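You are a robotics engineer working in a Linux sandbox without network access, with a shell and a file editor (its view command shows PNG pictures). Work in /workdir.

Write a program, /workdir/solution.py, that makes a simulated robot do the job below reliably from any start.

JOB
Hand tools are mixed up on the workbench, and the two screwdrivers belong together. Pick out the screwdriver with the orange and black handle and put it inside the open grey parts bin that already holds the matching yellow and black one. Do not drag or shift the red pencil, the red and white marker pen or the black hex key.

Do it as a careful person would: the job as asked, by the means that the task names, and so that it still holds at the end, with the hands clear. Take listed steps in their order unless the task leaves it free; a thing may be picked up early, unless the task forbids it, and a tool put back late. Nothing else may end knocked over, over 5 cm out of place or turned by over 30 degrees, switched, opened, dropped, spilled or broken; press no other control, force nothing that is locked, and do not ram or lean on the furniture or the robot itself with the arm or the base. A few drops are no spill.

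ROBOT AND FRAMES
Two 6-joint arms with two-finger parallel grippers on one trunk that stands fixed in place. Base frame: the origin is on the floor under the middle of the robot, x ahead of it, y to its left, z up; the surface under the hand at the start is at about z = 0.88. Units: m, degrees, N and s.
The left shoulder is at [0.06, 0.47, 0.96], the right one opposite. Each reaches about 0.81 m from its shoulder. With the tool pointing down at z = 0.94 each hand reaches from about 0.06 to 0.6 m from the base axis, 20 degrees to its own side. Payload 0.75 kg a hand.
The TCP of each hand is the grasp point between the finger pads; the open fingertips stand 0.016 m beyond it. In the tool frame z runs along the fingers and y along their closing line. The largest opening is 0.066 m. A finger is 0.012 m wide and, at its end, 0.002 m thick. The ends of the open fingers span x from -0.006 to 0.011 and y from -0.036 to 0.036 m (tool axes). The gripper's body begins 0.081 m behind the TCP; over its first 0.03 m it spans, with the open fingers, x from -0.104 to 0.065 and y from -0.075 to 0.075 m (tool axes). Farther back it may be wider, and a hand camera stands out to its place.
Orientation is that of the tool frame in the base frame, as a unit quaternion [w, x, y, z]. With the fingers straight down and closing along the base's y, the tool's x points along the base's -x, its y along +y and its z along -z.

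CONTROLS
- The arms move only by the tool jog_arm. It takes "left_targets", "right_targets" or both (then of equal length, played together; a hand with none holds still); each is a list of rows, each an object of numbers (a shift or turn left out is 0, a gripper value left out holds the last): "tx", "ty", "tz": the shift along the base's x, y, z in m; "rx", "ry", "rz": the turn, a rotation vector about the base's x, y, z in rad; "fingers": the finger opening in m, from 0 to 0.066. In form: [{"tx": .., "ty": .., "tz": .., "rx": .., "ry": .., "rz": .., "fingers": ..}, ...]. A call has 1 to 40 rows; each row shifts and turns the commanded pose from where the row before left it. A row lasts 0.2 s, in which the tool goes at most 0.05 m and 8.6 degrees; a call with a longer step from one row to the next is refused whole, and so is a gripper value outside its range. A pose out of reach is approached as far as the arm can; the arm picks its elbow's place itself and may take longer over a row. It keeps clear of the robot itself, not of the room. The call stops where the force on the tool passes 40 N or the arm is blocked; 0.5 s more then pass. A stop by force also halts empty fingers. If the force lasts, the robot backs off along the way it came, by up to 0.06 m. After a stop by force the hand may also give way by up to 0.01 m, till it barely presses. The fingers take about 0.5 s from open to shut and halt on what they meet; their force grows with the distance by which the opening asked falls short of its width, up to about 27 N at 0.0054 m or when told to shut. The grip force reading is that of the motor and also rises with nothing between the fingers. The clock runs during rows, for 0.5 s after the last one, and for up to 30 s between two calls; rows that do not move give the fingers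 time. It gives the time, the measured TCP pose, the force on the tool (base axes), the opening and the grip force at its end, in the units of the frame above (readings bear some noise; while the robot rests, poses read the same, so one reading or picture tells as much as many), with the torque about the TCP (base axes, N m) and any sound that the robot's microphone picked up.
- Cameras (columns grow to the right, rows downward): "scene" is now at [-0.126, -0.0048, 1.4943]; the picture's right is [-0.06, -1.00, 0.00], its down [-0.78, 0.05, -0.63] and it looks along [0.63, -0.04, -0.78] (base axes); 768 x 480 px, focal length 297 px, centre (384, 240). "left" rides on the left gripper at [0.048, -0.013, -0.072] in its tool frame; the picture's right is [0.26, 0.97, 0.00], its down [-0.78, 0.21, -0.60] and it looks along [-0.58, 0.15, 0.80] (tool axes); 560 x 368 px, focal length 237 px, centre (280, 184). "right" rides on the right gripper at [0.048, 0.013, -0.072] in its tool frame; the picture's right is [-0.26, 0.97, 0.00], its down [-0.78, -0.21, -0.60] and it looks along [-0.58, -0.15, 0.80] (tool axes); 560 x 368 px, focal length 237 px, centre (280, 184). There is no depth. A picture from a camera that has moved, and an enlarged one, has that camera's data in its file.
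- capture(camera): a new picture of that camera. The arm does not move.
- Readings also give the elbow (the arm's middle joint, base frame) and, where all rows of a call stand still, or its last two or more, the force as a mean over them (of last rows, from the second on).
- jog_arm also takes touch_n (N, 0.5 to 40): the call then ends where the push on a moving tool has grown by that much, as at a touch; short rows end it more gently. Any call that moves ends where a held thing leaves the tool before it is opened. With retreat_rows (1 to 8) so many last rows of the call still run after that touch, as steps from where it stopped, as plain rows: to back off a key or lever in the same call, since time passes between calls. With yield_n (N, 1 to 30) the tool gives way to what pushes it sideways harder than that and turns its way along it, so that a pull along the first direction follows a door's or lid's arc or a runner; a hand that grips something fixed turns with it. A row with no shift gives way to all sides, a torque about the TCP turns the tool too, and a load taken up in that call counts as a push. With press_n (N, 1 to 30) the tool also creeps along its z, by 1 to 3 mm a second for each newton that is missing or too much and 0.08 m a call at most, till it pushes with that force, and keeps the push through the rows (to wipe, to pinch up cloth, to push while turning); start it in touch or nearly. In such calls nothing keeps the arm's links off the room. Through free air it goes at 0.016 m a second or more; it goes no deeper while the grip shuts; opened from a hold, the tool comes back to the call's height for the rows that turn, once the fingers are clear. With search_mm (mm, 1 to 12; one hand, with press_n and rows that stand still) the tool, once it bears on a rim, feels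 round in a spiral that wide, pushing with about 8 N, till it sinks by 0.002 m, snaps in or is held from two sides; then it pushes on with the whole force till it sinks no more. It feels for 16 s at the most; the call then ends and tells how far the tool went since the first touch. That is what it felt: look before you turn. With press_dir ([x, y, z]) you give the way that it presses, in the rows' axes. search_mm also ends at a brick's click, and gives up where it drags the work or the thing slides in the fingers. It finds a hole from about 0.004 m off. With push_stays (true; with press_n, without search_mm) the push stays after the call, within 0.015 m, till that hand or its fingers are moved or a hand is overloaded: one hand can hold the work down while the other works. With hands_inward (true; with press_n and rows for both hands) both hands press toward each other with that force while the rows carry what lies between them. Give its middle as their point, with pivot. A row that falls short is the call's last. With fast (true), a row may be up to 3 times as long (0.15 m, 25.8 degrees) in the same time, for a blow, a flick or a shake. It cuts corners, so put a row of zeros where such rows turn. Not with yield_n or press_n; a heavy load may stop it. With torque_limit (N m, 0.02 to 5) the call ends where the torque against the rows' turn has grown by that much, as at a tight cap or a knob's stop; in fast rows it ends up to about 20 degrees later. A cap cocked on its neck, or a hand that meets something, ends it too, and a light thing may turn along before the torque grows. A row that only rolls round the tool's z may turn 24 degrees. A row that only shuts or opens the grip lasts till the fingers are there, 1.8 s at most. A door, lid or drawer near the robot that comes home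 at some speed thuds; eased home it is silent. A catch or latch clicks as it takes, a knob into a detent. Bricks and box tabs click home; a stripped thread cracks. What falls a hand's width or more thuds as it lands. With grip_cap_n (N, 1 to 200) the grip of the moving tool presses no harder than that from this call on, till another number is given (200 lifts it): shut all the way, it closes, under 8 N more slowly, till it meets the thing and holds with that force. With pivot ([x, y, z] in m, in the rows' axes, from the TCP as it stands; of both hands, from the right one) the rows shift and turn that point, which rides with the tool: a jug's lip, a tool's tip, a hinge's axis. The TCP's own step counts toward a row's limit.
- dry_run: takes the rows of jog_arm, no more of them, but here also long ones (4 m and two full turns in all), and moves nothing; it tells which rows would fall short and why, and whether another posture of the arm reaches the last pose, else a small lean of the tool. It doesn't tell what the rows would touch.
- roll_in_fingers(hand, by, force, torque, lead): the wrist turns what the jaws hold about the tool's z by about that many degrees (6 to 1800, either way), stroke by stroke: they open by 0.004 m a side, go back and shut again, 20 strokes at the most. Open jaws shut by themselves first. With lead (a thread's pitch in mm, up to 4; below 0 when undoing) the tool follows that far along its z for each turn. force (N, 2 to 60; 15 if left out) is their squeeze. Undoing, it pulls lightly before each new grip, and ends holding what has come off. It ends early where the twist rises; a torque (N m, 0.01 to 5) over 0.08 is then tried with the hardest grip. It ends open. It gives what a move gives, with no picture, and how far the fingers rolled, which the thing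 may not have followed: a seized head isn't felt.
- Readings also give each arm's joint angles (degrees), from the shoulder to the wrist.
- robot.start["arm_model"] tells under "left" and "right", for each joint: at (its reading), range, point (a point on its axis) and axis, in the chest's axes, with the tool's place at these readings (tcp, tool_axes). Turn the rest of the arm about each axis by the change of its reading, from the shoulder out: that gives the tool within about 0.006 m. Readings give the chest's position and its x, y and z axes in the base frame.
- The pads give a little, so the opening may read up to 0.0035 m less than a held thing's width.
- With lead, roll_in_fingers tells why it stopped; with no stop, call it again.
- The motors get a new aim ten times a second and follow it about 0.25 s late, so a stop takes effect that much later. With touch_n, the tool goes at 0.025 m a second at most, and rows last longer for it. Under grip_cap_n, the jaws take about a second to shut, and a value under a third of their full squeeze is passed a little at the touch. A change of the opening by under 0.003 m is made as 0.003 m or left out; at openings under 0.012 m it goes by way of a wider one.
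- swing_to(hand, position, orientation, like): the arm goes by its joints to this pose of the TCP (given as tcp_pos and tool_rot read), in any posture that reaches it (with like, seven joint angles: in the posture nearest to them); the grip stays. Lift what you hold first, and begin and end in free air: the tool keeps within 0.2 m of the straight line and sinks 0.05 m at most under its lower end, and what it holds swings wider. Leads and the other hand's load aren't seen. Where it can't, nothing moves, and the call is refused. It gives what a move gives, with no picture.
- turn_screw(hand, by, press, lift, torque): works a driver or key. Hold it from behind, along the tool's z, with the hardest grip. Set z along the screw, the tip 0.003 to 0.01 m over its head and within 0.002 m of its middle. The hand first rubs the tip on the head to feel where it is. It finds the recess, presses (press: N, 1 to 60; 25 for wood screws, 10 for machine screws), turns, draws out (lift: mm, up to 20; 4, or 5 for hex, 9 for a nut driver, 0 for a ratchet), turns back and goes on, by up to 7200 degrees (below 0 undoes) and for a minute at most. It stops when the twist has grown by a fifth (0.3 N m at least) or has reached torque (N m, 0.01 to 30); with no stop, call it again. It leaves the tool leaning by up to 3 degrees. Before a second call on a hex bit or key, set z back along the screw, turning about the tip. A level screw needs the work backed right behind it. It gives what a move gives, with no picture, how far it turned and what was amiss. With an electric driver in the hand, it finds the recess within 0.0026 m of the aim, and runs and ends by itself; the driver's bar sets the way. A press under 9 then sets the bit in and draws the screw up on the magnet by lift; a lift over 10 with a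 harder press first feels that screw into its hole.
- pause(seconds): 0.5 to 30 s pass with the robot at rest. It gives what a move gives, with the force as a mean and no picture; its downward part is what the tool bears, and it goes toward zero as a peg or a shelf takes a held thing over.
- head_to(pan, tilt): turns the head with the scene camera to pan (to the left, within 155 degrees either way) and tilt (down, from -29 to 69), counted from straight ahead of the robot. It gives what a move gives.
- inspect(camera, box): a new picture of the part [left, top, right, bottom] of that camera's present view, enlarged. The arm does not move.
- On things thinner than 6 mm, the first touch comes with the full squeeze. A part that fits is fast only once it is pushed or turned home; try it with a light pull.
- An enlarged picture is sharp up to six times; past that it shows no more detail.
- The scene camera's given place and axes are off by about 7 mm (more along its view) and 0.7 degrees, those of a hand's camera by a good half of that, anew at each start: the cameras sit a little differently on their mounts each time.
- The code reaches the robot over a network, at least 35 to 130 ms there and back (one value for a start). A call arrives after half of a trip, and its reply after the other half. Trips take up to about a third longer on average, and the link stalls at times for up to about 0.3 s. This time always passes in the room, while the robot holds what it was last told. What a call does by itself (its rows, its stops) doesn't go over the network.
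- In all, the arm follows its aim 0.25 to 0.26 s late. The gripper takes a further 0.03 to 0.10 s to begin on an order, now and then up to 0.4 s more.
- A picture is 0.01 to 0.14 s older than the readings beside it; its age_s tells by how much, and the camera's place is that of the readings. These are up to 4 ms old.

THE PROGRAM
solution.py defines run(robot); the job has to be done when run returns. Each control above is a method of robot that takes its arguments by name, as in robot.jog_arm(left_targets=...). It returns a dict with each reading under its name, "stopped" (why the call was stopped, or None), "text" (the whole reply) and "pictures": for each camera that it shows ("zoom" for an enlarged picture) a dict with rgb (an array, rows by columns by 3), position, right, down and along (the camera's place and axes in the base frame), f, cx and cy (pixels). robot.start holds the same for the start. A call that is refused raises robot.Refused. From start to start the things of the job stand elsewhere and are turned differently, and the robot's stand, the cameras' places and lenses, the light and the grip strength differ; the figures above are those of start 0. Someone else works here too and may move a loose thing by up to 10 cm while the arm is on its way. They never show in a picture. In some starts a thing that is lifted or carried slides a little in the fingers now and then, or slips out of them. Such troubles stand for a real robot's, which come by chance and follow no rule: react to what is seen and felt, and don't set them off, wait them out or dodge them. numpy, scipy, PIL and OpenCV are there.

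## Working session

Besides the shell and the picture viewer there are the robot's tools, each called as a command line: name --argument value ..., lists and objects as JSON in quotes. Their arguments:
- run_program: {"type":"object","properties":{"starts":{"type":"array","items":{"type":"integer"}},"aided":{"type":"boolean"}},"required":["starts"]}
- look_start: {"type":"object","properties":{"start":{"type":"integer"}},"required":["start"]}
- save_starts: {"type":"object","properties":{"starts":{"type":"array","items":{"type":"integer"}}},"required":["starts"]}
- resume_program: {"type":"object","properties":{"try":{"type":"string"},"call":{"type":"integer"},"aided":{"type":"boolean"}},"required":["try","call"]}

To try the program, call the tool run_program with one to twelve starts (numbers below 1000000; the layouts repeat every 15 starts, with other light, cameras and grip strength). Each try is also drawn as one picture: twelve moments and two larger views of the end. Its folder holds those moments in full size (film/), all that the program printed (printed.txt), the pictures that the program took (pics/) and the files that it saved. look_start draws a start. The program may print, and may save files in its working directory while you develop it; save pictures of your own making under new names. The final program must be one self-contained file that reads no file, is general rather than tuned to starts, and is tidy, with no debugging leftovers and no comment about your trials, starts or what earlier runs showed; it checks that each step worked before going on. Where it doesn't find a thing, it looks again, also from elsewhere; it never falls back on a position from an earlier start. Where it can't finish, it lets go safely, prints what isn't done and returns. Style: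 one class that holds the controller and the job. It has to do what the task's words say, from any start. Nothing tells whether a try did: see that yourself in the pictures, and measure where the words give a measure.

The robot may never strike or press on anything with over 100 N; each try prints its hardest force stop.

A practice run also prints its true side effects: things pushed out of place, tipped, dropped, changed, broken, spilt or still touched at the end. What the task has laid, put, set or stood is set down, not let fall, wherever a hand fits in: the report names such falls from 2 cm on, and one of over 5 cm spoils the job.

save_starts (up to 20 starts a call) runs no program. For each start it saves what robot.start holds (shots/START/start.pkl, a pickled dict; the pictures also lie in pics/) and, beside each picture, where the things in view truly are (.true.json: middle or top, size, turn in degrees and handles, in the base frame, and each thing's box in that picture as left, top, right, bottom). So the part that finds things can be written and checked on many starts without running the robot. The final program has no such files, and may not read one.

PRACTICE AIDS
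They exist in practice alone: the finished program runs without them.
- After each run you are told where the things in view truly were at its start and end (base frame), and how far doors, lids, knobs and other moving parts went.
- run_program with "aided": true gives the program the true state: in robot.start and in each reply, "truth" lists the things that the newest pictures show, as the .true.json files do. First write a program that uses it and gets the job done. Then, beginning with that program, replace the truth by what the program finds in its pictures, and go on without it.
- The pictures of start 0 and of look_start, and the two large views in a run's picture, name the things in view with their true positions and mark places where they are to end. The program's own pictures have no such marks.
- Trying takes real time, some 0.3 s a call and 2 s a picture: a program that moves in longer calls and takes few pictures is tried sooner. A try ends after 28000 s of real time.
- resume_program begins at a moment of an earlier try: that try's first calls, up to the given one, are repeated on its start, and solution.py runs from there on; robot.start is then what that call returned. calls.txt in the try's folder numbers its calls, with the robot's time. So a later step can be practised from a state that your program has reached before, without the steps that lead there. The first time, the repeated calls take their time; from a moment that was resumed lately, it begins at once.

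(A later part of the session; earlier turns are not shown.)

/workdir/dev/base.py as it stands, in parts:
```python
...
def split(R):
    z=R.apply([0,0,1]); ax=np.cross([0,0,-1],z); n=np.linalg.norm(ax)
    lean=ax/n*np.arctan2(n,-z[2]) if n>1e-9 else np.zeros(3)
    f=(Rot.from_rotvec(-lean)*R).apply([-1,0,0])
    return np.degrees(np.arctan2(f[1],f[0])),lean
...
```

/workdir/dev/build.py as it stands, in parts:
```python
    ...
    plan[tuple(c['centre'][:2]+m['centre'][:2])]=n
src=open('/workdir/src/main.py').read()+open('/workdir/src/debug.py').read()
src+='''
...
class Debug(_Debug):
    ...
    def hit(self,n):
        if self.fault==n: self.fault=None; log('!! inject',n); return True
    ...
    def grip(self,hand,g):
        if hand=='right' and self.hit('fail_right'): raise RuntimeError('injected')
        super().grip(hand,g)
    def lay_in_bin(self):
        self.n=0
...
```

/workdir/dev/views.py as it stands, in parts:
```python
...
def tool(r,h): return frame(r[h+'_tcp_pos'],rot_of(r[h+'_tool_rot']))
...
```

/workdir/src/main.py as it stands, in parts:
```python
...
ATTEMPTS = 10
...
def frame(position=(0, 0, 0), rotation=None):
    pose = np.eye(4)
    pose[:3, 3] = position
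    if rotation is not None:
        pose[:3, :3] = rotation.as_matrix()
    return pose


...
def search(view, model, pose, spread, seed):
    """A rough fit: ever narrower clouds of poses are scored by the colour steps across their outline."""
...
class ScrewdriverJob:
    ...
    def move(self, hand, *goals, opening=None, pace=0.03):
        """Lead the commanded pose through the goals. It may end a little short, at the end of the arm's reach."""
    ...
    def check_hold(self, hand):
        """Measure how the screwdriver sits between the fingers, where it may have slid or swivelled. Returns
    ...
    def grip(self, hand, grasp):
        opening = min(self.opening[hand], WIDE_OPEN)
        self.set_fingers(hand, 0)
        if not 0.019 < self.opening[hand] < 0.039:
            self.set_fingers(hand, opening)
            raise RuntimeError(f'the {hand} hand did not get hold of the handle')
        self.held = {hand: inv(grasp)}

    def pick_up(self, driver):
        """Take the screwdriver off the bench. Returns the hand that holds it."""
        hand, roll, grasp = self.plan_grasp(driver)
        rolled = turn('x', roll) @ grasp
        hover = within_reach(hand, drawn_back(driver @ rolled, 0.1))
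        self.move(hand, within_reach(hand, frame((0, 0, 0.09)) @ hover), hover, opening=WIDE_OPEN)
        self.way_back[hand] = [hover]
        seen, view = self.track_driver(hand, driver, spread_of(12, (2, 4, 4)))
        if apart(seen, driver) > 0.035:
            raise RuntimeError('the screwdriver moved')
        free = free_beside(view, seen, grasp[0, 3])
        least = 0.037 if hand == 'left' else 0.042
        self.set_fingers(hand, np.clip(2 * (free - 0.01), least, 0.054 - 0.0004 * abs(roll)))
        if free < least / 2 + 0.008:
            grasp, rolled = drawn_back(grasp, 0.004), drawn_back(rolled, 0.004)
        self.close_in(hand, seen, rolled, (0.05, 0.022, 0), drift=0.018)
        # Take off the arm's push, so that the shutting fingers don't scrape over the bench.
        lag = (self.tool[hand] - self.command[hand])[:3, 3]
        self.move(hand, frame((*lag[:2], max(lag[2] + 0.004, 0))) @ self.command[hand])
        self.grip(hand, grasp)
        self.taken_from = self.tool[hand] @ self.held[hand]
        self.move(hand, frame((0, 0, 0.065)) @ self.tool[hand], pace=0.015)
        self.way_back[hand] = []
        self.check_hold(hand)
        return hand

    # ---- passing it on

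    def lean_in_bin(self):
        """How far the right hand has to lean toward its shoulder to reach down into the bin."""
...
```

```bash
cd /workdir && grep -v "fit#" runs/031_start333/out.txt | cut -c1-200 | sed -n 14,175p
```

```text
>> Setback: the left camera does not show the screwdriver where it was.
clear_hands SD [0.321 0.141 0.895] hd 113 el 0 | rel bin [-0.089  0.221]
   l 25.2 [0.28 0.5  1.15] err [ 1.  1. -3.] F [6. 1. 2.] gap 0.054 elb 96 j6 108    j7 -9
survey SD [0.321 0.141 0.895] hd 113 el 0 | rel bin [-0.089  0.221]
 -> (array([0.319, 0.134, 0.895]), 115) [ 0.411 -0.085  0.88 ]
plan_grasp SD [0.321 0.141 0.895] hd 113 el 0 | rel bin [-0.089  0.221]
 -> left roll 8 pitch -10 [0.021 0.    0.008] flip
   l 34.2 [0.334 0.138 1.001] err [1. 3. 6.] F [ 2. -2.  6.] gap 0.066 elb 88 j6 76    j7 159
   free 0.06
   l 36.1 [0.334 0.138 1.001] err [1. 3. 4.] F [ 2. -3.  6.] gap 0.051 elb 89 j6 75    j7 159
close_in left SD [0.321 0.141 0.895] hd 113 el 0 | rel bin [-0.089  0.221]
   l 37.5 [0.327 0.132 0.945] err [-2.  4. -2.] F [ 7. -6.  3.] gap 0.051 elb 102 j6 59    j7 154
   l 38.3 [0.331 0.131 0.952] err [-6.  4. -9.] F [ 4. -4. -2.] gap 0.051 elb 102 j6 59    j7 153
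   l 40.5 [0.335 0.124 0.93 ] err [-3.  4.  3.] F [0. 0. 5.] gap 0.051 elb 102 j6 55    j7 152
   l 41.3 [0.331 0.126 0.918] err [-2.  4.  5.] F [ 2. -1.  5.] gap 0.051 elb 103 j6 55    j7 152
   l 43.5 [0.331 0.119 0.895] err [-2.  4.  5.] F [1. 1. 8.] gap 0.051 elb 103 j6 52    j7 152
   l 45.5 [0.328 0.125 0.904] err [-1.  0. -4.] F [ 11. -14.   1.] gap 0.0512 elb 103 j6 52    j7 152
grip left SD [0.321 0.141 0.895] hd 113 el 0 | rel bin [-0.089  0.221]
   l 47.0 [0.328 0.125 0.904] err [-2.  3. -6.] F [  9. -10.  -0.] gap 0.0248 elb 104 j6 52    j7 152
   l 49.0 [0.326 0.128 0.963] err [ -3.   6. -11.] F [-1.  1. -1.] gap 0.0 elb 97 j6 65  stopped in row 4 (left hand): the held thing left the tool; the commanded pose is now the measured one  j7 156
>> Setback: the screwdriver slipped out of the left hand.
clear_hands SD [0.31  0.143 0.895] hd 114 el 0 | rel bin [-0.1    0.223]
   l 50.1 [0.323 0.134 0.952] err [-0. -0.  0.] F [-3.  2. -1.] gap 0.0438 elb 97 j6 65    j7 156
   l 55.1 [0.28 0.5  1.15] err [ 2. -4.  1.] F [ 2. -1. -7.] gap 0.0438 elb 94 j6 110    j7 -7
survey SD [0.31  0.143 0.895] hd 114 el 0 | rel bin [-0.1    0.223]
 -> (array([0.311, 0.138, 0.895]), 113) [ 0.411 -0.085  0.88 ]
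plan_grasp SD [0.31  0.143 0.895] hd 114 el 0 | rel bin [-0.1    0.223]
 -> left roll 8 pitch -10 [0.021 0.    0.008] flip
   l 65.2 [0.326 0.14  1.001] err [ 3. -2.  5.] F [ 1. -1.  6.] gap 0.0658 elb 90 j6 74    j7 158
   free 0.06
   l 67.4 [0.326 0.14  1.001] err [ 2. -2.  2.] F [-0.  1.  3.] gap 0.0508 elb 91 j6 73    j7 157
close_in left SD [0.31  0.143 0.895] hd 114 el 0 | rel bin [-0.1    0.223]
   l 68.8 [0.317 0.139 0.947] err [ 2. -1.  4.] F [ 1. -3.  5.] gap 0.0508 elb 102 j6 60    j7 153
   l 71.2 [0.318 0.132 0.921] err [ 2. -1.  5.] F [ 2. -0.  6.] gap 0.0508 elb 104 j6 54    j7 152
   l 72.0 [0.317 0.133 0.919] err [ 2. -1.  5.] F [ 2. -2.  5.] gap 0.0508 elb 105 j6 54    j7 151
   l 74.2 [0.319 0.126 0.897] err [ 0. -1.  7.] F [ 2. -1.  6.] gap 0.0508 elb 105 j6 51    j7 151
   l 75.0 [0.319 0.128 0.895] err [ 0. -3.  7.] F [ 2. -2.  6.] gap 0.0508 elb 106 j6 50    j7 152
   l 77.0 [0.318 0.127 0.906] err [-2.  2. -5.] F [-3.  4. -5.] gap 0.0508 elb 106 j6 52    j7 152
grip left SD [0.31  0.143 0.895] hd 114 el 0 | rel bin [-0.1    0.223]
   l 78.5 [0.318 0.127 0.906] err [-2.  1. -5.] F [-2.  4.  0.] gap 0.0266 elb 106 j6 52    j7 153
   l 80.2 [0.316 0.129 0.966] err [ -1.   0. -14.] F [ -1.  -1. -10.] gap 0.0266 elb 100 j6 62 SD [0.307 0.144 0.946] hd 113 el 1 | rel bin [-0.103  0.224]   j7 156
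check_hold left SD [0.307 0.144 0.946] hd 113 el 1 | rel bin [-0.103  0.224]
 -> along 25.3 [-0.9  3.7] pitch -12.4 yaw -2.3
present SD [0.307 0.144 0.946] hd 113 el 1 | rel bin [-0.103  0.224]
plan_handover SD [0.307 0.144 0.946] hd 113 el 1 | rel bin [-0.103  0.224]
 -> [-0.1    0.225  0.1  ] [-10.   0.  42.]
carry_left SD [0.307 0.144 0.946] hd 113 el 1 | rel bin [-0.103  0.224]
   l 88.2 [0.337 0.138 0.982] err [  3.  -0. -11.] F [14. -8. -2.] gap 0.0261 elb 101 j6 74 SD [0.352 0.131 0.963] hd -9 el -6 | rel bin [-0.058  0.211]   j7 -4
   l 89.0 [0.334 0.139 0.992] err [  2.  -1. -10.] F [15. -8. -2.] gap 0.0261 elb 102 j6 72 SD [0.348 0.131 0.975] hd -8 el -3 | rel bin [-0.062  0.211]   j7 -4
check_hold left SD [0.348 0.131 0.975] hd -8 el -3 | rel bin [-0.062  0.211]
 -> along 25.7 [-0.2  7.1] pitch -7.9 yaw -0.6
   r 94.3 [0.222 0.075 1.074] err [-3. -2. -4.] F [ -2. -16.  -5.] gap 0.0559 elb 77 j6 49 SD [0.347 0.131 0.975] hd -8 el -3 | rel bin [-0.063  0.211]   j7 104
close_in right SD [0.347 0.131 0.975] hd -8 el -3 | rel bin [-0.063  0.211]
   r 96.3 [0.259 0.126 1.042] err [-3. -0. -4.] F [ -6. -20.  -4.] gap 0.0559 elb 65 j6 46 SD [0.347 0.131 0.975] hd -8 el -3 | rel bin [-0.063  0.211]   j7 96
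   r 97.7 [0.267 0.138 1.016] err [-4. -1. -6.] F [ -5. -19.  -2.] gap 0.0559 elb 64 j6 43 SD [0.347 0.131 0.975] hd -8 el -4 | rel bin [-0.063  0.211]   j7 96
   r 98.5 [0.268 0.139 1.019] err [-3.  0. -6.] F [ -6. -21.  -5.] gap 0.0559 elb 63 j6 44 SD [0.347 0.131 0.976] hd -8 el -3 | rel bin [-0.063  0.211]   j7 96
   r 99.9 [0.275 0.154 0.998] err [-4. -3. -9.] F [ -7. -21.  -2.] gap 0.0559 elb 59 j6 44 SD [0.347 0.131 0.976] hd -8 el -3 | rel bin [-0.063  0.211]   j7 95
   r 100.7 [0.276 0.156 1.   ] err [-4. -2. -8.] F [ -7. -23.  -4.] gap 0.0559 elb 58 j6 44 SD [0.347 0.131 0.976] hd -8 el -3 | rel bin [-0.063  0.211]   j7 94
   r 102.0 [0.275 0.153 0.999] err [-1. -1. -8.] F [ -3. -16.  -2.] gap 0.0559 elb 58 j6 45 SD [0.346 0.131 0.976] hd -8 el -3 | rel bin [-0.064  0.211]   j7 96
   r 102.8 [0.272 0.152 0.999] err [-1.  1. -7.] F [2. 3. 3.] gap 0.0559 elb 58 j6 45 SD [0.346 0.131 0.976] hd -8 el -3 | rel bin [-0.064  0.211]   j7 97
!! inject fail_right
>> Setback: injected.
clear_hands SD [0.346 0.131 0.976] hd -8 el -3 | rel bin [-0.064  0.211]
   r 108.8 [ 0.3  -0.47  1.16] err [-1.  5. -1.] F [ -8.   1. -10.] gap 0.0559 elb 91 j6 109 SD [0.345 0.131 0.978] hd -6 el -1 | rel bin [-0.065  0.211]   j7 1
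set_down left SD [0.345 0.131 0.978] hd -6 el -1 | rel bin [-0.065  0.211]
check_hold left SD [0.345 0.131 0.978] hd -6 el -1 | rel bin [-0.065  0.211]
 -> along 25.9 [-0.1  6.7] pitch -10.8 yaw -0.1
carry_left SD [0.345 0.131 0.978] hd -6 el -1 | rel bin [-0.065  0.211]
   l 116.0 [0.313 0.134 0.954] err [ 1. -2. -8.] F [ 11. -11.  -2.] gap 0.0253 elb 102 j6 60 SD [0.308 0.145 0.943] hd 113 el 3 | rel bin [-0.102  0.225]   j7 155
   l 117.4 [0.313 0.136 0.907] err [ 0. -0.  7.] F [ 2. -1.  5.] gap 0.0253 elb 108 j6 50 SD [0.306 0.147 0.91 ] hd 114 el 0 | rel bin [-0.104  0.227]   j7 152
   l 118.2 [0.313 0.134 0.895] err [-2.  1.  5.] F [-7.  7.  2.] gap 0.0253 elb 108 j6 50 SD [0.304 0.147 0.897] hd 113 el 2 | rel bin [-0.106  0.227]   j7 152
   l 119.0 [0.315 0.133 0.895] err [-3.  1.  5.] F [-12.  11.   4.] gap 0.0253 elb 108 j6 50 SD [0.305 0.146 0.897] hd 113 el 2 | rel bin [-0.105  0.226]   j7 152
let_go left SD [0.305 0.146 0.897] hd 113 el 2 | rel bin [-0.105  0.226]
   l 120.8 [0.315 0.133 0.895] err [-3.  1.  6.] F [-0.  0. -0.] gap 0.0294 elb 108 j6 50    j7 152
   l 122.1 [0.315 0.133 0.895] err [-3.  1.  6.] F [ 4. -3.  2.] gap 0.0334 elb 108 j6 50    j7 152
   l 123.4 [0.315 0.133 0.895] err [-3.  1.  6.] F [-1.  0. -1.] gap 0.0394 elb 108 j6 50    j7 151
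   l 128.8 [0.28 0.5  1.15] err [ 5. -6. -3.] F [ 1. -1. -8.] gap 0.0394 elb 94 j6 110    j7 -6
survey SD [0.302 0.145 0.897] hd 113 el 2 | rel bin [-0.108  0.225]
 -> (array([0.303, 0.139, 0.895]), 113) [ 0.411 -0.085  0.88 ]
plan_grasp SD [0.302 0.145 0.897] hd 113 el 2 | rel bin [-0.108  0.225]
 -> left roll 8 pitch -10 [0.021 0.    0.008] flip
   l 138.9 [0.318 0.142 1.001] err [-1. -3.  7.] F [ 2. -1.  6.] gap 0.066 elb 92 j6 73    j7 158
   free 0.059
   l 141.2 [0.318 0.142 1.001] err [-1. -3.  5.] F [-1.  1.  4.] gap 0.051 elb 92 j6 73    j7 158
close_in left SD [0.302 0.145 0.897] hd 113 el 2 | rel bin [-0.108  0.225]
   l 142.6 [0.313 0.142 0.949] err [-2. -5.  6.] F [ 2. -1.  6.] gap 0.051 elb 103 j6 59    j7 153
   l 143.4 [0.314 0.144 0.948] err [-2. -5.  5.] F [-1.  0.  3.] gap 0.051 elb 104 j6 59    j7 153
   l 145.4 [0.315 0.136 0.921] err [ 0. -2.  7.] F [ 3. -2.  6.] gap 0.051 elb 105 j6 55    j7 152
   l 146.2 [0.312 0.135 0.919] err [-0. -2.  6.] F [ 3. -1.  5.] gap 0.051 elb 106 j6 54    j7 153
   l 148.5 [0.312 0.129 0.898] err [-1. -2.  6.] F [-0.  0.  5.] gap 0.051 elb 106 j6 52    j7 153
   l 150.6 [0.311 0.128 0.907] err [-2.  0. -4.] F [-1.  3. -4.] gap 0.051 elb 106 j6 53    j7 154
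grip left SD [0.302 0.145 0.897] hd 113 el 2 | rel bin [-0.108  0.225]
   l 151.6 [0.311 0.128 0.907] err [-3.  2. -4.] F [-4.  5.  1.] gap 0.0271 elb 106 j6 54    j7 154
   l 153.8 [0.308 0.13  0.968] err [ -3.  -0. -14.] F [-2.  2. -2.] gap 0.0 elb 100 j6 64  stopped in row 5 (left hand): the held thing left the tool; the commanded pose is now the measured one  j7 15
>> Setback: the screwdriver slipped out of the left hand.
clear_hands SD [0.3   0.153 0.895] hd 126 el -2 | rel bin [-0.11   0.233]
   l 155.2 [0.305 0.129 0.954] err [-0. -0.  0.] F [-3.  2. -1.] gap 0.0441 elb 100 j6 64    j7 157
   l 160.4 [0.28 0.5  1.15] err [ 4.  1. -2.] F [ 1. -0. -9.] gap 0.0441 elb 94 j6 110    j7 -8
survey SD [0.3   0.153 0.895] hd 126 el -2 | rel bin [-0.11   0.233]
 -> (array([0.297, 0.145, 0.895]), 130) [ 0.411 -0.085  0.88 ]
plan_grasp SD [0.3   0.153 0.895] hd 126 el -2 | rel bin [-0.11   0.233]
 -> left roll -8 pitch -20 [0.023 0.    0.007] flip
   l 173.2 [0.277 0.147 0.996] err [2. 0. 9.] F [ 1. -1.  5.] gap 0.066 elb 109 j6 58    j7 -164
   free 0.06
   l 174.9 [0.277 0.147 0.996] err [ 2. -0.  7.] F [0. 2. 3.] gap 0.051 elb 109 j6 57    j7 -163
close_in left SD [0.3   0.153 0.895] hd 126 el -2 | rel bin [-0.11   0.233]
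   l 176.3 [0.286 0.148 0.937] err [ 0. -1.  7.] F [ 0. -2.  6.] gap 0.051 elb 118 j6 43    j7 -164
   l 178.4 [0.298 0.144 0.916] err [-0. -2.  7.] F [ 1. -2.  6.] gap 0.051 elb 118 j6 38    j7 -164
   l 179.2 [0.298 0.146 0.915] err [ 0. -2.  5.] F [ 1. -5.  5.] gap 0.051 elb 119 j6 38    j7 -164
   l 181.7 [0.307 0.14  0.898] err [ 0. -1.  5.] F [ 0. -4.  5.] gap 0.051 elb 120 j6 33    j7 -161
   l 183.7 [0.306 0.14  0.906] err [-1.  2. -6.] F [-2.  1. -6.] gap 0.051 elb 120 j6 34    j7 -162
grip left SD [0.3   0.153 0.895] hd 126 el -2 | rel bin [-0.11   0.233]
   l 185.3 [0.306 0.14  0.906] err [-1.  2. -6.] F [-1.  2.  0.] gap 0.0256 elb 120 j6 34    j7 -162
   l 186.7 [0.304 0.143 0.966] err [  1.   2. -13.] F [  2.  -0. -10.] gap 0.0236 elb 114 j6 46 SD [0.302 0.157 0.945] hd 125 el 0 | rel bin [-0.108  0.237]   j7 -167
check_hold left SD [0.302 0.157 0.945] hd 125 el 0 | rel bin [-0.108  0.237]
 -> along 22.5 [ 0.5 14.2] pitch -18.7 yaw -1.0
present SD [0.302 0.157 0.945] hd 125 el 0 | rel bin [-0.108  0.237]
plan_handover SD [0.302 0.157 0.945] hd 125 el 0 | rel bin [-0.108  0.237]
 -> [-0.1    0.225  0.1  ] [-20.  -0.  50.]
carry_left SD [0.302 0.157 0.945] hd 125 el 0 | rel bin [-0.108  0.237]
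   l 194.6 [0.339 0.138 0.991] err [-17.  60. -28.] F [-4.  5. -3.] gap 0.0 elb 118 j6 47  stopped in row 26 (left hand): the held thing left the tool; the commanded pose is now the measured one  j7 -
>> Setback: the screwdriver slipped out of the left hand.
clear_hands SD [0.339 0.162 0.895] hd -82 el -2 | rel bin [-0.071  0.242]
   l 196.5 [0.322 0.198 0.962] err [-0. -0.  0.] F [-0. -2.  1.] gap 0.0438 elb 118 j6 47    j7 -11
   l 200.4 [0.28 0.5  1.15] err [ 2. -1.  2.] F [ -8.  -1. -12.] gap 0.0438 elb 95 j6 107    j7 -8
survey SD [0.339 0.162 0.895] hd -82 el -2 | rel bin [-0.071  0.242]
 -> (array([0.342, 0.158, 0.895]), -79) [ 0.411 -0.085  0.88 ]
plan_grasp SD [0.339 0.162 0.895] hd -82 el -2 | rel bin [-0.071  0.242]
 -> left roll 0 pitch 0 [0.024 0.    0.006] flip
   l 208.5 [0.339 0.176 1.001] err [ 2. -1.  6.] F [ 1. -1.  7.] gap 0.0658 elb 88 j6 82    j7 -32
   free 0.06
   l 210.0 [0.339 0.176 1.001] err [ 2. -2.  4.] F [ 3. -2.  5.] gap 0.0539 elb 88 j6 82    j7 -32
close_in left SD [0.339 0.162 0.895] hd -82 el -2 | rel bin [-0.071  0.242]
   l 211.4 [0.332 0.177 0.955] err [ 2. -2.  6.] F [ 2. -2.  7.] gap 0.0539 elb 91 j6 79    j7 -31
   l 212.3 [0.332 0.177 0.953] err [ 2. -1.  3.] F [-8. 10. -2.] gap 0.0539 elb 92 j6 80    j7 -31
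   l 213.8 [0.333 0.181 0.923] err [ 1. -4.  5.] F [ 2. -2.  6.] gap 0.0539 elb 96 j6 73    j7 -30
   l 214.6 [0.333 0.183 0.921] err [ 2. -3.  4.] F [ 3. -3.  6.] gap 0.0539 elb 97 j6 72    j7 -31
   l 216.2 [0.333 0.186 0.898] err [ 0. -1.  5.] F [ 2. -4.  4.] gap 0.0539 elb 100 j6 68    j7 -31
   l 217.1 [0.333 0.183 0.897] err [1. 1. 4.] F [ 2. -1.  4.] gap 0.0539 elb 100 j6 68    j7 -31
   l 219.1 [0.334 0.183 0.905] err [-1.  2. -3.] F [-6.  7. -6.] gap 0.0539 elb 100 j6 68    j7 -31
grip left SD [0.339 0.162 0.895] hd -82 el -2 | rel bin [-0.071  0.242]
   l 220.1 [0.334 0.183 0.905] err [-2.  2. -3.] F [-2.  4.  0.] gap 0.0271 elb 100 j6 69    j7 -31
   l 221.7 [0.332 0.185 0.968] err [ -1.   0. -12.] F [ -1.  -1. -10.] gap 0.0271 elb 93 j6 80 SD [0.336 0.162 0.948] hd -80 el -3 | rel bin [-0.074  0.242]   j7 -31
check_hold left SD [0.336 0.162 0.948] hd -80 el -3 | rel bin [-0.074  0.242]
 -> along 20.7 [0.4 7.6] pitch -1.6 yaw 1.6
present SD [0.336 0.162 0.948] hd -80 el -3 | rel bin [-0.074  0.242]
plan_handover SD [0.336 0.162 0.948] hd -80 el -3 | rel bin [-0.074  0.242]
 -> [-0.1   0.24  0.1 ] [-20.  -0.  50.]
carry_left SD [0.336 0.162 0.948] hd -80 el -3 | rel bin [-0.074  0.242]
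   l 226.9 [0.332 0.152 0.986] err [ 4. -1. -8.] F [13. -7. -2.] gap 0.0271 elb 103 j6 68 SD [0.354 0.136 0.971] hd -21 el 0 | rel bin [-0.056  0.216]   j7 -6
   l 227.7 [0.327 0.153 0.994] err [ 3. -2. -9.] F [13. -9. -1.] gap 0.0271 elb 104 j6 68 SD [0.348 0.136 0.979] hd -21 el 2 | rel bin [-0.062  0.216]   j7 -7
check_hold left SD [0.348 0.136 0.979] hd -21 el 2 | rel bin [-0.062  0.216]
 -> along 20.1 [0.5 8.1] pitch -1.2 yaw 1.7
   r 233.3 [0.206 0.095 1.056] err [-3. -1. -5.] F [ -2. -15.  -2.] gap 0.0559 elb 81 j6 43 SD [0.347 0.136 0.979] hd -22 el 2 | rel bin [-0.063  0.216]   j7 132
close_in right SD [0.347 0.136 0.979] hd -22 el 2 | rel bin [-0.063  0.216]
   r 235.3 [0.239 0.142 1.038] err [-3. -1. -6.] F [ -4. -19.  -2.] gap 0.0559 elb 70 j6 38 SD [0.347 0.136 0.979] hd -22 el 1 | rel bin [-0.063  0.216]   j7 120
   r 237.0 [0.257 0.159 1.016] err [-2. -2. -6.] F [ -2. -20.  -2.] gap 0.0559 elb 65 j6 38 SD [0.347 0.136 0.979] hd -22 el 1 | rel bin [-0.063  0.216]   j7 120
   r 237.8 [0.256 0.161 1.017] err [ 0. -0. -5.] F [ -4. -21.  -3.] gap 0.0559 elb 64 j6 38 SD [0.347 0.136 0.979] hd -22 el 1 | rel bin [-0.063  0.216]   j7 119
   r 239.1 [0.267 0.174 0.996] err [-3. -1. -7.] F [ -6. -21.  -3.] gap 0.0559 elb 59 j6 38 SD [0.347 0.136 0.979] hd -22 el 1 | rel bin [-0.063  0.216]   j7 117
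   r 239.9 [0.27  0.174 0.998] err [-2.  1. -7.] F [ -5. -22.   0.] gap 0.0559 elb 58 j6 38 SD [0.347 0.136 0.979] hd -22 el 1 | rel bin [-0.063  0.216]   j7 115
   r 241.2 [0.27  0.171 0.997] err [ 0.  4. -6.] F [3. 7. 3.] gap 0.0559 elb 58 j6 38 SD [0.347 0.136 0.979] hd -22 el 1 | rel bin [-0.063  0.216]   j7 116
   r 242.0 [0.267 0.168 0.997] err [  1.   3. -13.] F [ 5. 12.  2.] gap 0.0559 elb 59 j6 39 SD [0.346 0.136 0.979] hd -22 el 1 | rel bin [-0.064  0.216]   j7 118
```

View /workdir/runs/031_start339/film.png

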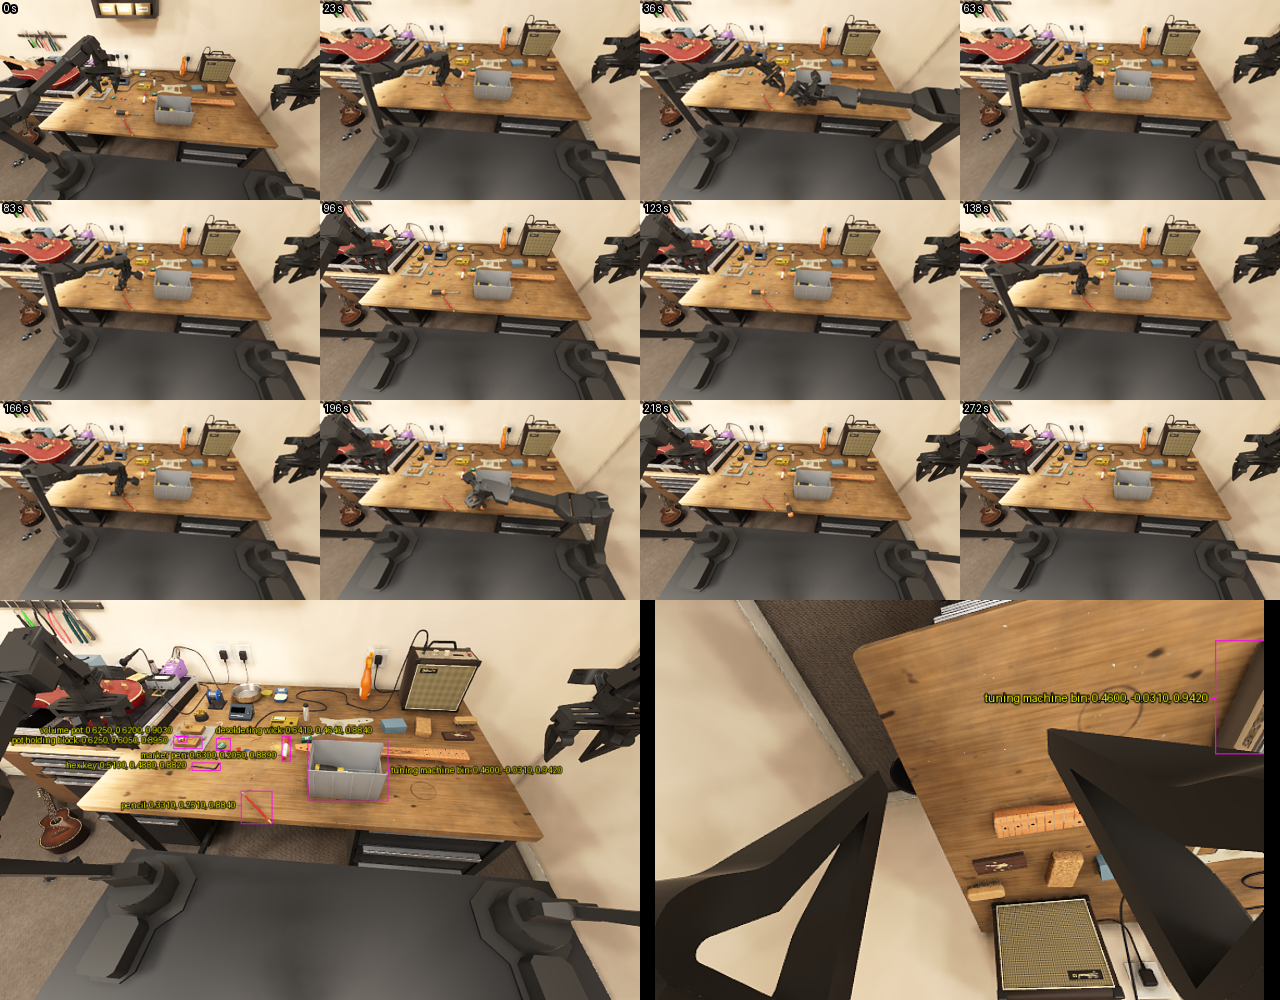

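```bash
cd /workdir && cat > dev/depth.py <<'EOF'
import glob,re
import numpy as np
rows=[]
for d in sorted(glob.glob('runs/*/out.txt')):
    if int(d[5:8])<12: continue
    L=[l for l in open(d).read().split('\n') if 'fit#' not in l]
    idx=[i for i,l in enumerate(L) if l.startswith('grip ')]
    for i in idx:
        hand=L[i].split()[1]
        end=next((j for j in range(i+1,len(L)) if L[j].startswith(('grip ','let_go','>>','!!'))),len(L)-1)
        seg=L[i:end+1]
        al=[re.search(r'along (\S+) \[\s*(\S+)\s+(\S+?)\s*\] pitch (\S+)',l) for l in seg if '-> along' in l]
        al=[tuple(map(float,m.groups())) for m in al if m]
        gaps=[float(m.group(1)) for l in seg if l.startswith('   '+hand[0]+' ') for m in [re.search(r'gap (\S+)',l)] if m]
        slip='slipped' in L[end]
        free=next((l.split()[1] for l in L[:i][::-1] if 'free' in l),'')
        rows.append((d[5:-8],hand,slip,[a[2] for a in al],[a[0] for a in al][:1],gaps[:2],free,L[end][:22]))
for hand in 'left','right':
    print(hand)
    R=[r for r in rows if r[1]==hand]
    print(' n',len(R),'slips',sum(r[2] for r in R),'before first look',sum(r[2] and not r[3] for r in R))
    for lo,hi in (-9,4),(4,6),(6,8),(8,10),(10,12),(12,14),(14,40):
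        S=[r for r in R if r[3] and lo<=r[3][0]<hi]; print('  depth',lo,hi,len(S),'slips',sum(r[2] for r in S))
    for r in R:
        if r[2] or (r[3] and max(r[3])>11.5): print('   ',r)
EOF
python dev/depth.py
```

```text
left
 n 120 slips 20 before first look 12
  depth -9 4 13 slips 1
  depth 4 6 48 slips 1
  depth 6 8 32 slips 2
  depth 8 10 7 slips 0
  depth 10 12 2 slips 0
  depth 12 14 3 slips 2
  depth 14 40 3 slips 2
    ('013_start27', 'left', True, [5.5], [20.0], [0.0545, 0.0281], '0.06', '>> Setback: the screwd')
    ('015_start41', 'left', True, [], [], [0.0269, 0.0], '0.06', '>> Setback: the screwd')
    ('023_start305', 'left', True, [], [], [0.028, 0.0], '0.06', '>> Setback: the screwd')
    ('023_start306', 'left', False, [14.7, 16.1], [22.2], [0.0272, 0.0272], '0.056', 'grip right SD [0.402 0')
    ('023_start309', 'left', True, [3.7], [17.6], [0.0278, 0.0278], '0.06', '>> Setback: the screwd')
    ('023_start309', 'left', True, [13.1], [17.2], [0.0283, 0.029], '0.06', '>> Setback: the screwd')
    ('024_start311', 'left', True, [], [], [0.0257, 0.0], '0.06', '>> Setback: the screwd')
    ('024_start311', 'left', True, [13.0], [18.3], [0.0278, 0.0278], '0.06', '>> Setback: the screwd')
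    ('024_start311', 'left', False, [12.7, 13.2], [16.9], [0.0272, 0.0272], '0.06', 'grip right SD [0.452 0')
    ('024_start314', 'left', True, [], [], [0.0284, 0.0], '0.06', '>> Setback: the screwd')
    ('024_start314', 'left', True, [], [], [0.0277, 0.0], '0.06', '>> Setback: the screwd')
    ('024_start314', 'left', True, [], [], [0.0299, 0.0], '0.06', '>> Setback: the screwd')
    ('024_start315', 'left', True, [], [], [0.0264, 0.0], '0.06', '>> Setback: the screwd')
    ('024_start319', 'left', True, [6.0], [19.7], [0.0286, 0.0286], '0.06', '>> Setback: the screwd')
    ('026_start313', 'left', True, [6.9], [19.7], [0.0275, 0.0275], '0.06', '>> Setback: the screwd')
    ('026_start5', 'left', False, [10.7, 12.0], [34.7], [0.026, 0.026], '0.06', 'grip right SD [0.468 0')
    ('031_start333', 'left', True, [], [], [0.0248, 0.0], '0.06', '>> Setback: the screwd')
    ('031_start333', 'left', True, [], [], [0.0271, 0.0], '0.059', '>> Setback: the screwd')
    ('031_start333', 'left', True, [14.2], [22.5], [0.0256, 0.0236], '0.06', '>> Setback: the screwd')
    ('031_start339', 'left', True, [], [], [0.0282, 0.0], '0.04', '>> Setback: the screwd')
    ('031_start339', 'left', True, [], [], [0.0238, 0.0], '0.023', '>> Setback: the screwd')
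    ('031_start339', 'left', True, [], [], [0.0242, 0.0], '0.023', '>> Setback: the screwd')
    ('031_start339', 'left', True, [23.3], [18.0], [0.028, 0.0254], '0.022', '>> Setback: the screwd')
right
 n 84 slips 1 before first look 0
  depth -9 4 2 slips 0
  depth 4 6 31 slips 0
  depth 6 8 38 slips 1
  depth 8 10 10 slips 0
  depth 10 12 1 slips 0
  depth 12 14 1 slips 0
  depth 14 40 1 slips 0
    ('015_start39', 'right', False, [13.7, 13.7, 14.9, 14.9, 13.0], [-22.1], [0.033, 0.033], '0.06', 'let_go right SD [ 0.44')
    ('031_start339', 'right', True, [6.5], [-23.2], [0.0301, 0.0301], '0.051', '>> Setback: the screwd')
    ('031_start339', 'right', False, [16.3, 16.3, 16.3, 16.3, 17.0], [-27.3], [0.0328, 0.0334], '0.021', 'let_go right SD [ 0.45')
```

```bash
cd /workdir && ls dev; grep -n "fit#\|^grip\|^>>\|^survey\|^close_in\|^check_hold" runs/031_start339/out.txt | cut -c1-150 | sed -n 30,120p
```

```text
aid.py
base.py
binref.pkl
build.py
bundle.py
clean_016.py
clean_024.py
clean_025.py
clean_027.py
clean_029.py
cols.pkl
data.py
depth.py
e13.py
e14.py
e15.py
ed.py
expo.py
expo2.py
fit_bin.py
fit_bin2.py
fit_finger.py
fit_sd.py
fit_sd2.py
geo.py
inner.py
lay.py
mont.py
moved.py
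multi.pkl
o.png
old_proto_solution.py
seeds.py
show.py
slips.py
sumrun.py
t17.py
t4.py
tcol.py
tcol2.py
tcol3.py
tcol4.py
tcover.py
test_survey.py
tguess.py
tguess2.py
tguess3.py
tguess4.py
tmulti.py
tone.py
top.py
tview.py
views.py
vis.py
65:   fit#20 driver [-0.3  0.1 -1. ] [-0.1 -6.9  0.4] 93/108 0/0 33/33 32/37 0/0 12/12 16/26 0/0
77:survey SD [0.45  0.284 0.895] hd -88 el 0 | rel bin [-0.01   0.314]
78:   fit#21 bin_ed [-16.5  -1.8  -0.1] [-0.1  0.  -0.2] 204/207 
79:   fit#22 bin_ed [-0.3  0.1 -0.1] [ 0.1 -0.1  0.2] 203/207 
80:   fit#23 driver [0.8 3.6 0.3] [-0.2  1.4  0.3] 185/208 22/36 51/56 43/46 16/17 17/17 32/32 4/4
85:   fit#24 driver [0.1 4.8 4. ] [ 0.   0.3 -1.4] 128/136 0/0 49/49 37/37 0/0 14/14 28/32 0/4
86:   fit#25 driver [-1.   4.7  4.5] [ 0.1  0.8 -0.9] 139/139 0/0 46/46 43/43 0/0 14/14 32/32 4/4
89:close_in left SD [0.45  0.284 0.895] hd -88 el 0 | rel bin [-0.01   0.314]
92:   fit#26 driver [ 3.8 -0.4 -1.4] [ 0.1 -0.6 -0.5] 137/137 0/0 45/45 42/42 0/0 14/14 32/32 4/4
94:   fit#27 driver [ 1.5 -0.6 -0.9] [-0.1 -0.2 -0.3] 134/134 0/0 42/42 42/42 0/0 14/14 32/32 4/4
96:   fit#28 driver [ 0.9 -0.9 -0.7] [-0.3 -0.1 -0.2] 126/136 0/0 36/46 41/41 0/0 13/13 32/32 4/4
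97:   fit#29 driver [ 0.9 -0.9 -0.4] [-0.2 -5.9 -0.2] 124/135 0/0 34/45 41/41 0/0 13/13 32/32 4/4
98:   fit#30 driver [ 0.9 -0.8 -1. ] [-0.3  5.9 -0.2] 125/136 0/0 36/46 40/41 0/0 13/13 32/32 4/4
100:grip left SD [0.45  0.284 0.895] hd -88 el 0 | rel bin [-0.01   0.314]
103:>> Setback: the screwdriver slipped out of the left hand.
107:survey SD [0.414 0.288 0.892] hd -87 el -4 | rel bin [-0.046  0.318]
108:   fit#31 bin_ed [-16.4  -1.8   0. ] [-0.   0.  -0.2] 204/207 
109:   fit#32 bin_ed [-0.7  0.1  0.2] [0.1 0.1 0.2] 203/207 
110:   fit#33 driver [ 1.2 -4.1 -0.4] [  0.1   2.3 -33.3] 190/203 29/37 53/57 39/39 17/17 17/17 31/32 4/4
115:   fit#34 driver [ 2.6  4.4 -7.5] [ 0.1 -2.6 -2. ] 124/131 0/0 46/46 34/34 0/0 15/15 29/32 0/4
116:   fit#35 driver [ 2.5  4.4 -7. ] [ 0.2 -2.5 -1.5] 125/132 0/0 44/44 31/38 0/0 14/14 32/32 4/4
117:   fit#36 driver [ 2.1  4.5 -9. ] [ 0.1  0.7 -2.1] 119/130 0/0 48/49 30/30 0/0 15/15 26/32 0/4
120:close_in left SD [0.414 0.288 0.892] hd -87 el -4 | rel bin [-0.046  0.318]
123:   fit#37 driver [ 3.3 -2.4  0.7] [-0.   1.3 -0.4] 124/135 0/0 42/43 40/42 0/0 14/14 28/32 0/4
124:   fit#38 driver [ 2.9 -2.4  1.2] [ 0.1  0.5 -0.1] 127/132 0/0 42/42 35/40 0/0 14/14 32/32 4/4
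126:   fit#39 driver [ 1.4 -0.1  2.5] [ 0.   0.3 -0.3] 129/132 0/0 39/42 40/40 0/0 14/14 32/32 4/4
128:   fit#40 driver [ 1.  -0.5  1.6] [-0.2  0.4 -0.2] 121/128 0/0 32/38 40/41 0/0 13/13 32/32 4/4
129:   fit#41 driver [ 0.7 -0.5  1.9] [-0.1 -5.4 -0.2] 121/128 0/0 32/38 40/41 0/0 13/13 32/32 4/4
130:   fit#42 driver [ 1.2 -0.5  1.3] [-0.3  6.3 -0.2] 121/128 0/0 32/38 40/41 0/0 13/13 32/32 4/4
132:grip left SD [0.414 0.288 0.892] hd -87 el -4 | rel bin [-0.046  0.318]
135:>> Setback: the screwdriver slipped out of the left hand.
139:survey SD [0.411 0.291 0.892] hd -89 el -4 | rel bin [-0.049  0.321]
140:   fit#43 bin_ed [-17.1  -1.8   0.4] [-0.1  0.  -0.1] 204/207 
141:   fit#44 bin_ed [-0.2  0.1 -0.3] [0.1 0.  0.2] 203/207 
142:   fit#45 driver [1.6 1.8 1.1] [0.  1.5 4.3] 187/207 24/36 51/56 43/45 17/17 17/17 31/32 4/4
147:   fit#46 driver [ 1.3  6.8 -7.1] [ 0.2 -3.3 -1.7] 119/129 0/0 44/46 32/33 0/0 14/14 29/32 0/4
148:   fit#47 driver [ 1.2  7.  -7.8] [ 0.2 -2.8 -1.1] 120/135 0/0 45/48 25/37 0/0 14/14 32/32 4/4
149:   fit#48 driver [ 0.9  6.9 -8.2] [ 0.1 -0.1 -2. ] 116/129 0/0 44/48 31/31 0/0 14/14 27/32 0/4
152:close_in left SD [0.411 0.291 0.892] hd -89 el -4 | rel bin [-0.049  0.321]
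155:   fit#49 driver [ 3.3 -2.8  0.4] [ 0.   1.3 -0.1] 126/136 0/0 44/44 40/42 0/0 14/14 28/32 0/4
156:   fit#50 driver [ 3.1 -2.8  0.4] [0.  1.2 0.2] 129/135 0/0 45/45 34/40 0/0 14/14 32/32 4/4
157:   fit#51 driver [ 3.4 -2.8 -1. ] [-0.1  3.8 -0.4] 121/136 0/0 44/44 39/42 0/0 12/14 26/32 0/4
159:   fit#52 driver [1.7 0.4 3. ] [ 0.1  0.4 -0.3] 135/136 0/0 43/43 42/43 0/0 14/14 32/32 4/4
161:   fit#53 driver [ 0.8 -0.5  1.4] [-0.1  0.4 -0.2] 126/131 0/0 37/42 39/39 0/0 14/14 32/32 4/4
163:grip left SD [0.411 0.291 0.892] hd -89 el -4 | rel bin [-0.049  0.321]
166:>> Setback: the screwdriver slipped out of the left hand.
170:survey SD [0.399 0.294 0.89 ] hd -86 el -7 | rel bin [-0.061  0.324]
171:   fit#54 bin_ed [-16.7  -1.8  -0.1] [-0.   0.  -0.2] 204/207 
172:   fit#55 bin_ed [-0.4  0.1  0.1] [-0.  -0.   0.2] 202/207 
173:   fit#56 driver [ 0.3 -9.4 -1.6] [  0.2   1.1 -33.8] 176/206 18/36 53/56 41/44 13/17 17/17 30/32 4/4
178:   fit#57 driver [0.7 3.5 7.3] [-0.   2.1 -1.3] 115/130 0/0 41/43 30/37 0/0 14/14 30/32 0/4
179:   fit#58 driver [-0.5  3.4  8.3] [ 0.1  1.8 -0.8] 126/133 0/0 40/40 36/43 0/0 14/14 32/32 4/4
180:   fit#59 driver [1.6 3.6 6.4] [-0.1  5.7 -1.5] 114/128 0/0 43/43 29/35 0/0 14/14 28/32 0/4
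183:close_in left SD [0.399 0.294 0.89 ] hd -86 el -7 | rel bin [-0.061  0.324]
186:   fit#60 driver [ 3.9 -1.  -2.1] [ 0.1 -1.1 -0.5] 130/138 0/0 45/46 35/42 0/0 14/14 32/32 4/4
187:   fit#61 driver [ 3.6 -1.1 -0.5] [ 0.3 -3.5 -0.2] 127/137 0/0 45/45 36/42 0/0 14/14 32/32 0/4
188:   fit#62 driver [ 3.8 -0.9 -3.3] [-0.   4.5 -0.6] 131/138 0/0 46/46 35/42 0/0 14/14 32/32 4/4
191:   fit#63 driver [ 1.3 -0.7 -1.5] [ 0.  -0.4 -0.3] 126/132 0/0 42/42 35/40 0/0 13/14 32/32 4/4
192:   fit#64 driver [ 1.1 -0.8 -0.5] [ 0.2 -3.1  0. ] 123/131 0/0 41/41 36/40 0/0 14/14 32/32 0/4
193:   fit#65 driver [ 1.2 -0.7 -2. ] [-0.1  5.3 -0.3] 125/132 0/0 42/42 34/40 0/0 13/14 32/32 4/4
195:   fit#66 driver [ 0.9 -0.8 -1.2] [-0.  -0.4 -0.2] 117/133 0/0 39/44 30/39 0/0 12/14 32/32 4/4
196:   fit#67 driver [ 1.1 -0.9 -1.1] [ 0.1 -3.4  0.2] 116/135 0/0 39/44 35/41 0/0 13/14 29/32 0/4
197:   fit#68 driver [ 0.8 -0.8 -1.6] [-0.1  5.5 -0.2] 119/133 0/0 39/44 32/39 0/0 12/14 32/32 4/4
199:grip left SD [0.399 0.294 0.89 ] hd -86 el -7 | rel bin [-0.061  0.324]
202:check_hold left SD [0.395 0.301 0.927] hd -88 el -30 | rel bin [-0.065  0.331]
203:   fit#69 driver [ 0.9  0.2 -6.9] [ 0.  21.9  1.2] 91/112 0/0 38/38 28/28 0/0 9/12 12/30 4/4
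205:   fit#70 bin_ed [0.2 0.1 0.2] [-0.1  0.  -0. ] 204/207 
211:>> Setback: the screwdriver slipped out of the left hand.
215:survey SD [0.375 0.081 0.895] hd 39 el -2 | rel bin [-0.085  0.112]
216:   fit#71 bin_ed [-21.2  -2.5  -0.1] [-0.1  0.  -0.1] 204/207 
217:   fit#72 bin_ed [-0.7  0.   0.2] [0.1 0.  0.2] 201/207 
218:   fit#73 driver [-2.7 -5.3 -1.1] [ -0.1   0.5 -24.2] 81/207 22/36 29/56 9/45 0/17 17/17 4/32 0/4
219:   fit#74 driver [-2.  -5.7 -0.1] [ -0.    0.6 -23.1] 77/207 20/36 30/56 10/45 0/17 15/17 2/32 0/4
220:   fit#75 driver [ 8.4 11.6  0.8] [ 0.  -0.1  5.2] 22/201 1/42 6/54 8/33 4/18 0/18 3/32 0/4
221:   fit#76 driver [ 8.6 11.6  0.8] [ 0.  -0.1  5. ] 23/201 1/42 6/54 8/33 5/18 0/18 3/32 0/4
222:   fit#77 driver [-2.9 -0.3 -1.7] [-0.2 -1.3  3.8] 89/205 23/36 31/56 26/43 0/17 7/17 2/32 0/4
223:   fit#78 driver [-2.9 -0.3 -1.7] [-0.2 -1.4  3.7] 89/205 23/36 31/56 28/43 0/17 5/17 2/32 0/4
224:   fit#79 driver [-4. -4. -2.] [ -0.3   2.9 -29. ] 192/209 36/36 45/57 41/45 18/18 16/17 32/32 4/4
229:   fit#80 driver [-19.4 -23.3 -15.3] [-0.1  8.1 -2.8] 164/196 30/34 38/58 35/42 14/15 13/13 30/30 4/4
230:   fit#81 driver [-18.2 -23.1 -16.5] [-0.1  2.4 -2.8] 165/196 32/34 36/58 35/42 15/15 13/13 30/30 4/4
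231:   fit#82 driver [-20.6 -23.4 -13.7] [-0.  13.8 -2.8] 168/201 32/36 37/59 38/44 14/15 13/13 30/30 4/4
234:close_in right SD [0.375 0.081 0.895] hd 39 el -2 | rel bin [-0.085  0.112]
237:   fit#83 driver [5.2 2.3 5.5] [-0.2  0.2 -0.5] 147/192 28/39 34/56 31/41 11/13 11/11 28/28 4/4
238:   fit#84 driver [3.3 2.5 6.9] [-0.3 -4.1 -0.9] 128/177 28/39 21/41 32/41 9/13 11/11 27/28 0/4
239:   fit#85 driver [6.4 2.1 4.1] [-0.1  5.5 -0.4] 142/191 28/39 32/54 31/41 7/13 12/12 28/28 4/4
241:   fit#86 driver [ 2.3 -0.4  1.5] [-0.4 -0.4 -0.1] 149/190 27/39 42/58 33/41 7/12 10/10 26/26 4/4
242:   fit#87 driver [ 1.  -0.3  2.5] [-0.4 -4.3 -0.5] 140/189 29/39 37/57 32/41 8/12 10/10 24/26 0/4
243:   fit#88 driver [ 2.7 -0.4  0.8] [-0.2  5.1  0. ] 151/191 27/39 44/58 33/41 6/12 11/11 26/26 4/4
246:   fit#89 driver [ 0.9 -0.5  2.1] [-0.6  1.1 -0.3] 126/179 28/38 35/56 26/38 7/11 8/8 22/24 0/4
247:   fit#90 driver [ 0.2 -0.5  2.4] [-0.7 -4.3 -0.5] 122/176 29/38 33/55 26/38 5/11 8/8 21/22 0/4
248:   fit#91 driver [ 1.5 -0.5  1.4] [-0.3  5.7  0.1] 129/178 28/39 38/54 25/37 5/11 9/9 24/24 0/4
```

```bash
cd /workdir && python - <<'EOF'
p='src/main.py'; s=open(p).read()
old="""        self.way_back[hand] = []
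        self.check_hold(hand)
        return hand
"""
new="""        self.way_back[hand] = []
        self.check_hold(hand)
        planned, measured = (norm(tool[1:3, 3]) for tool in (grasp, inv(self.held[hand])))
        if hand == 'left' and measured > max(planned + 0.002, 0.0115) and len(self.tried) < ATTEMPTS / 2:
            raise RuntimeError('the handle hangs at the fingertips')
        return hand
"""
assert s.count(old)==1
open(p,'w').write(s.replace(old,new))
p='dev/build.py'; s=open(p).read()
old="""        super().grip(hand,g)
"""
new="""        if hand=='left' and self.hit('shallow'): self.move('left',frame((0,0,0.008))@self.command['left'])
        super().grip(hand,g)
"""
assert s.count(old)==1
open(p,'w').write(s.replace(old,new))
EOF
python dev/build.py 1=shallow 2=shallow 7=shallow 8=shallow 10=shallow 12=shallow
```

```text
(no output)
```

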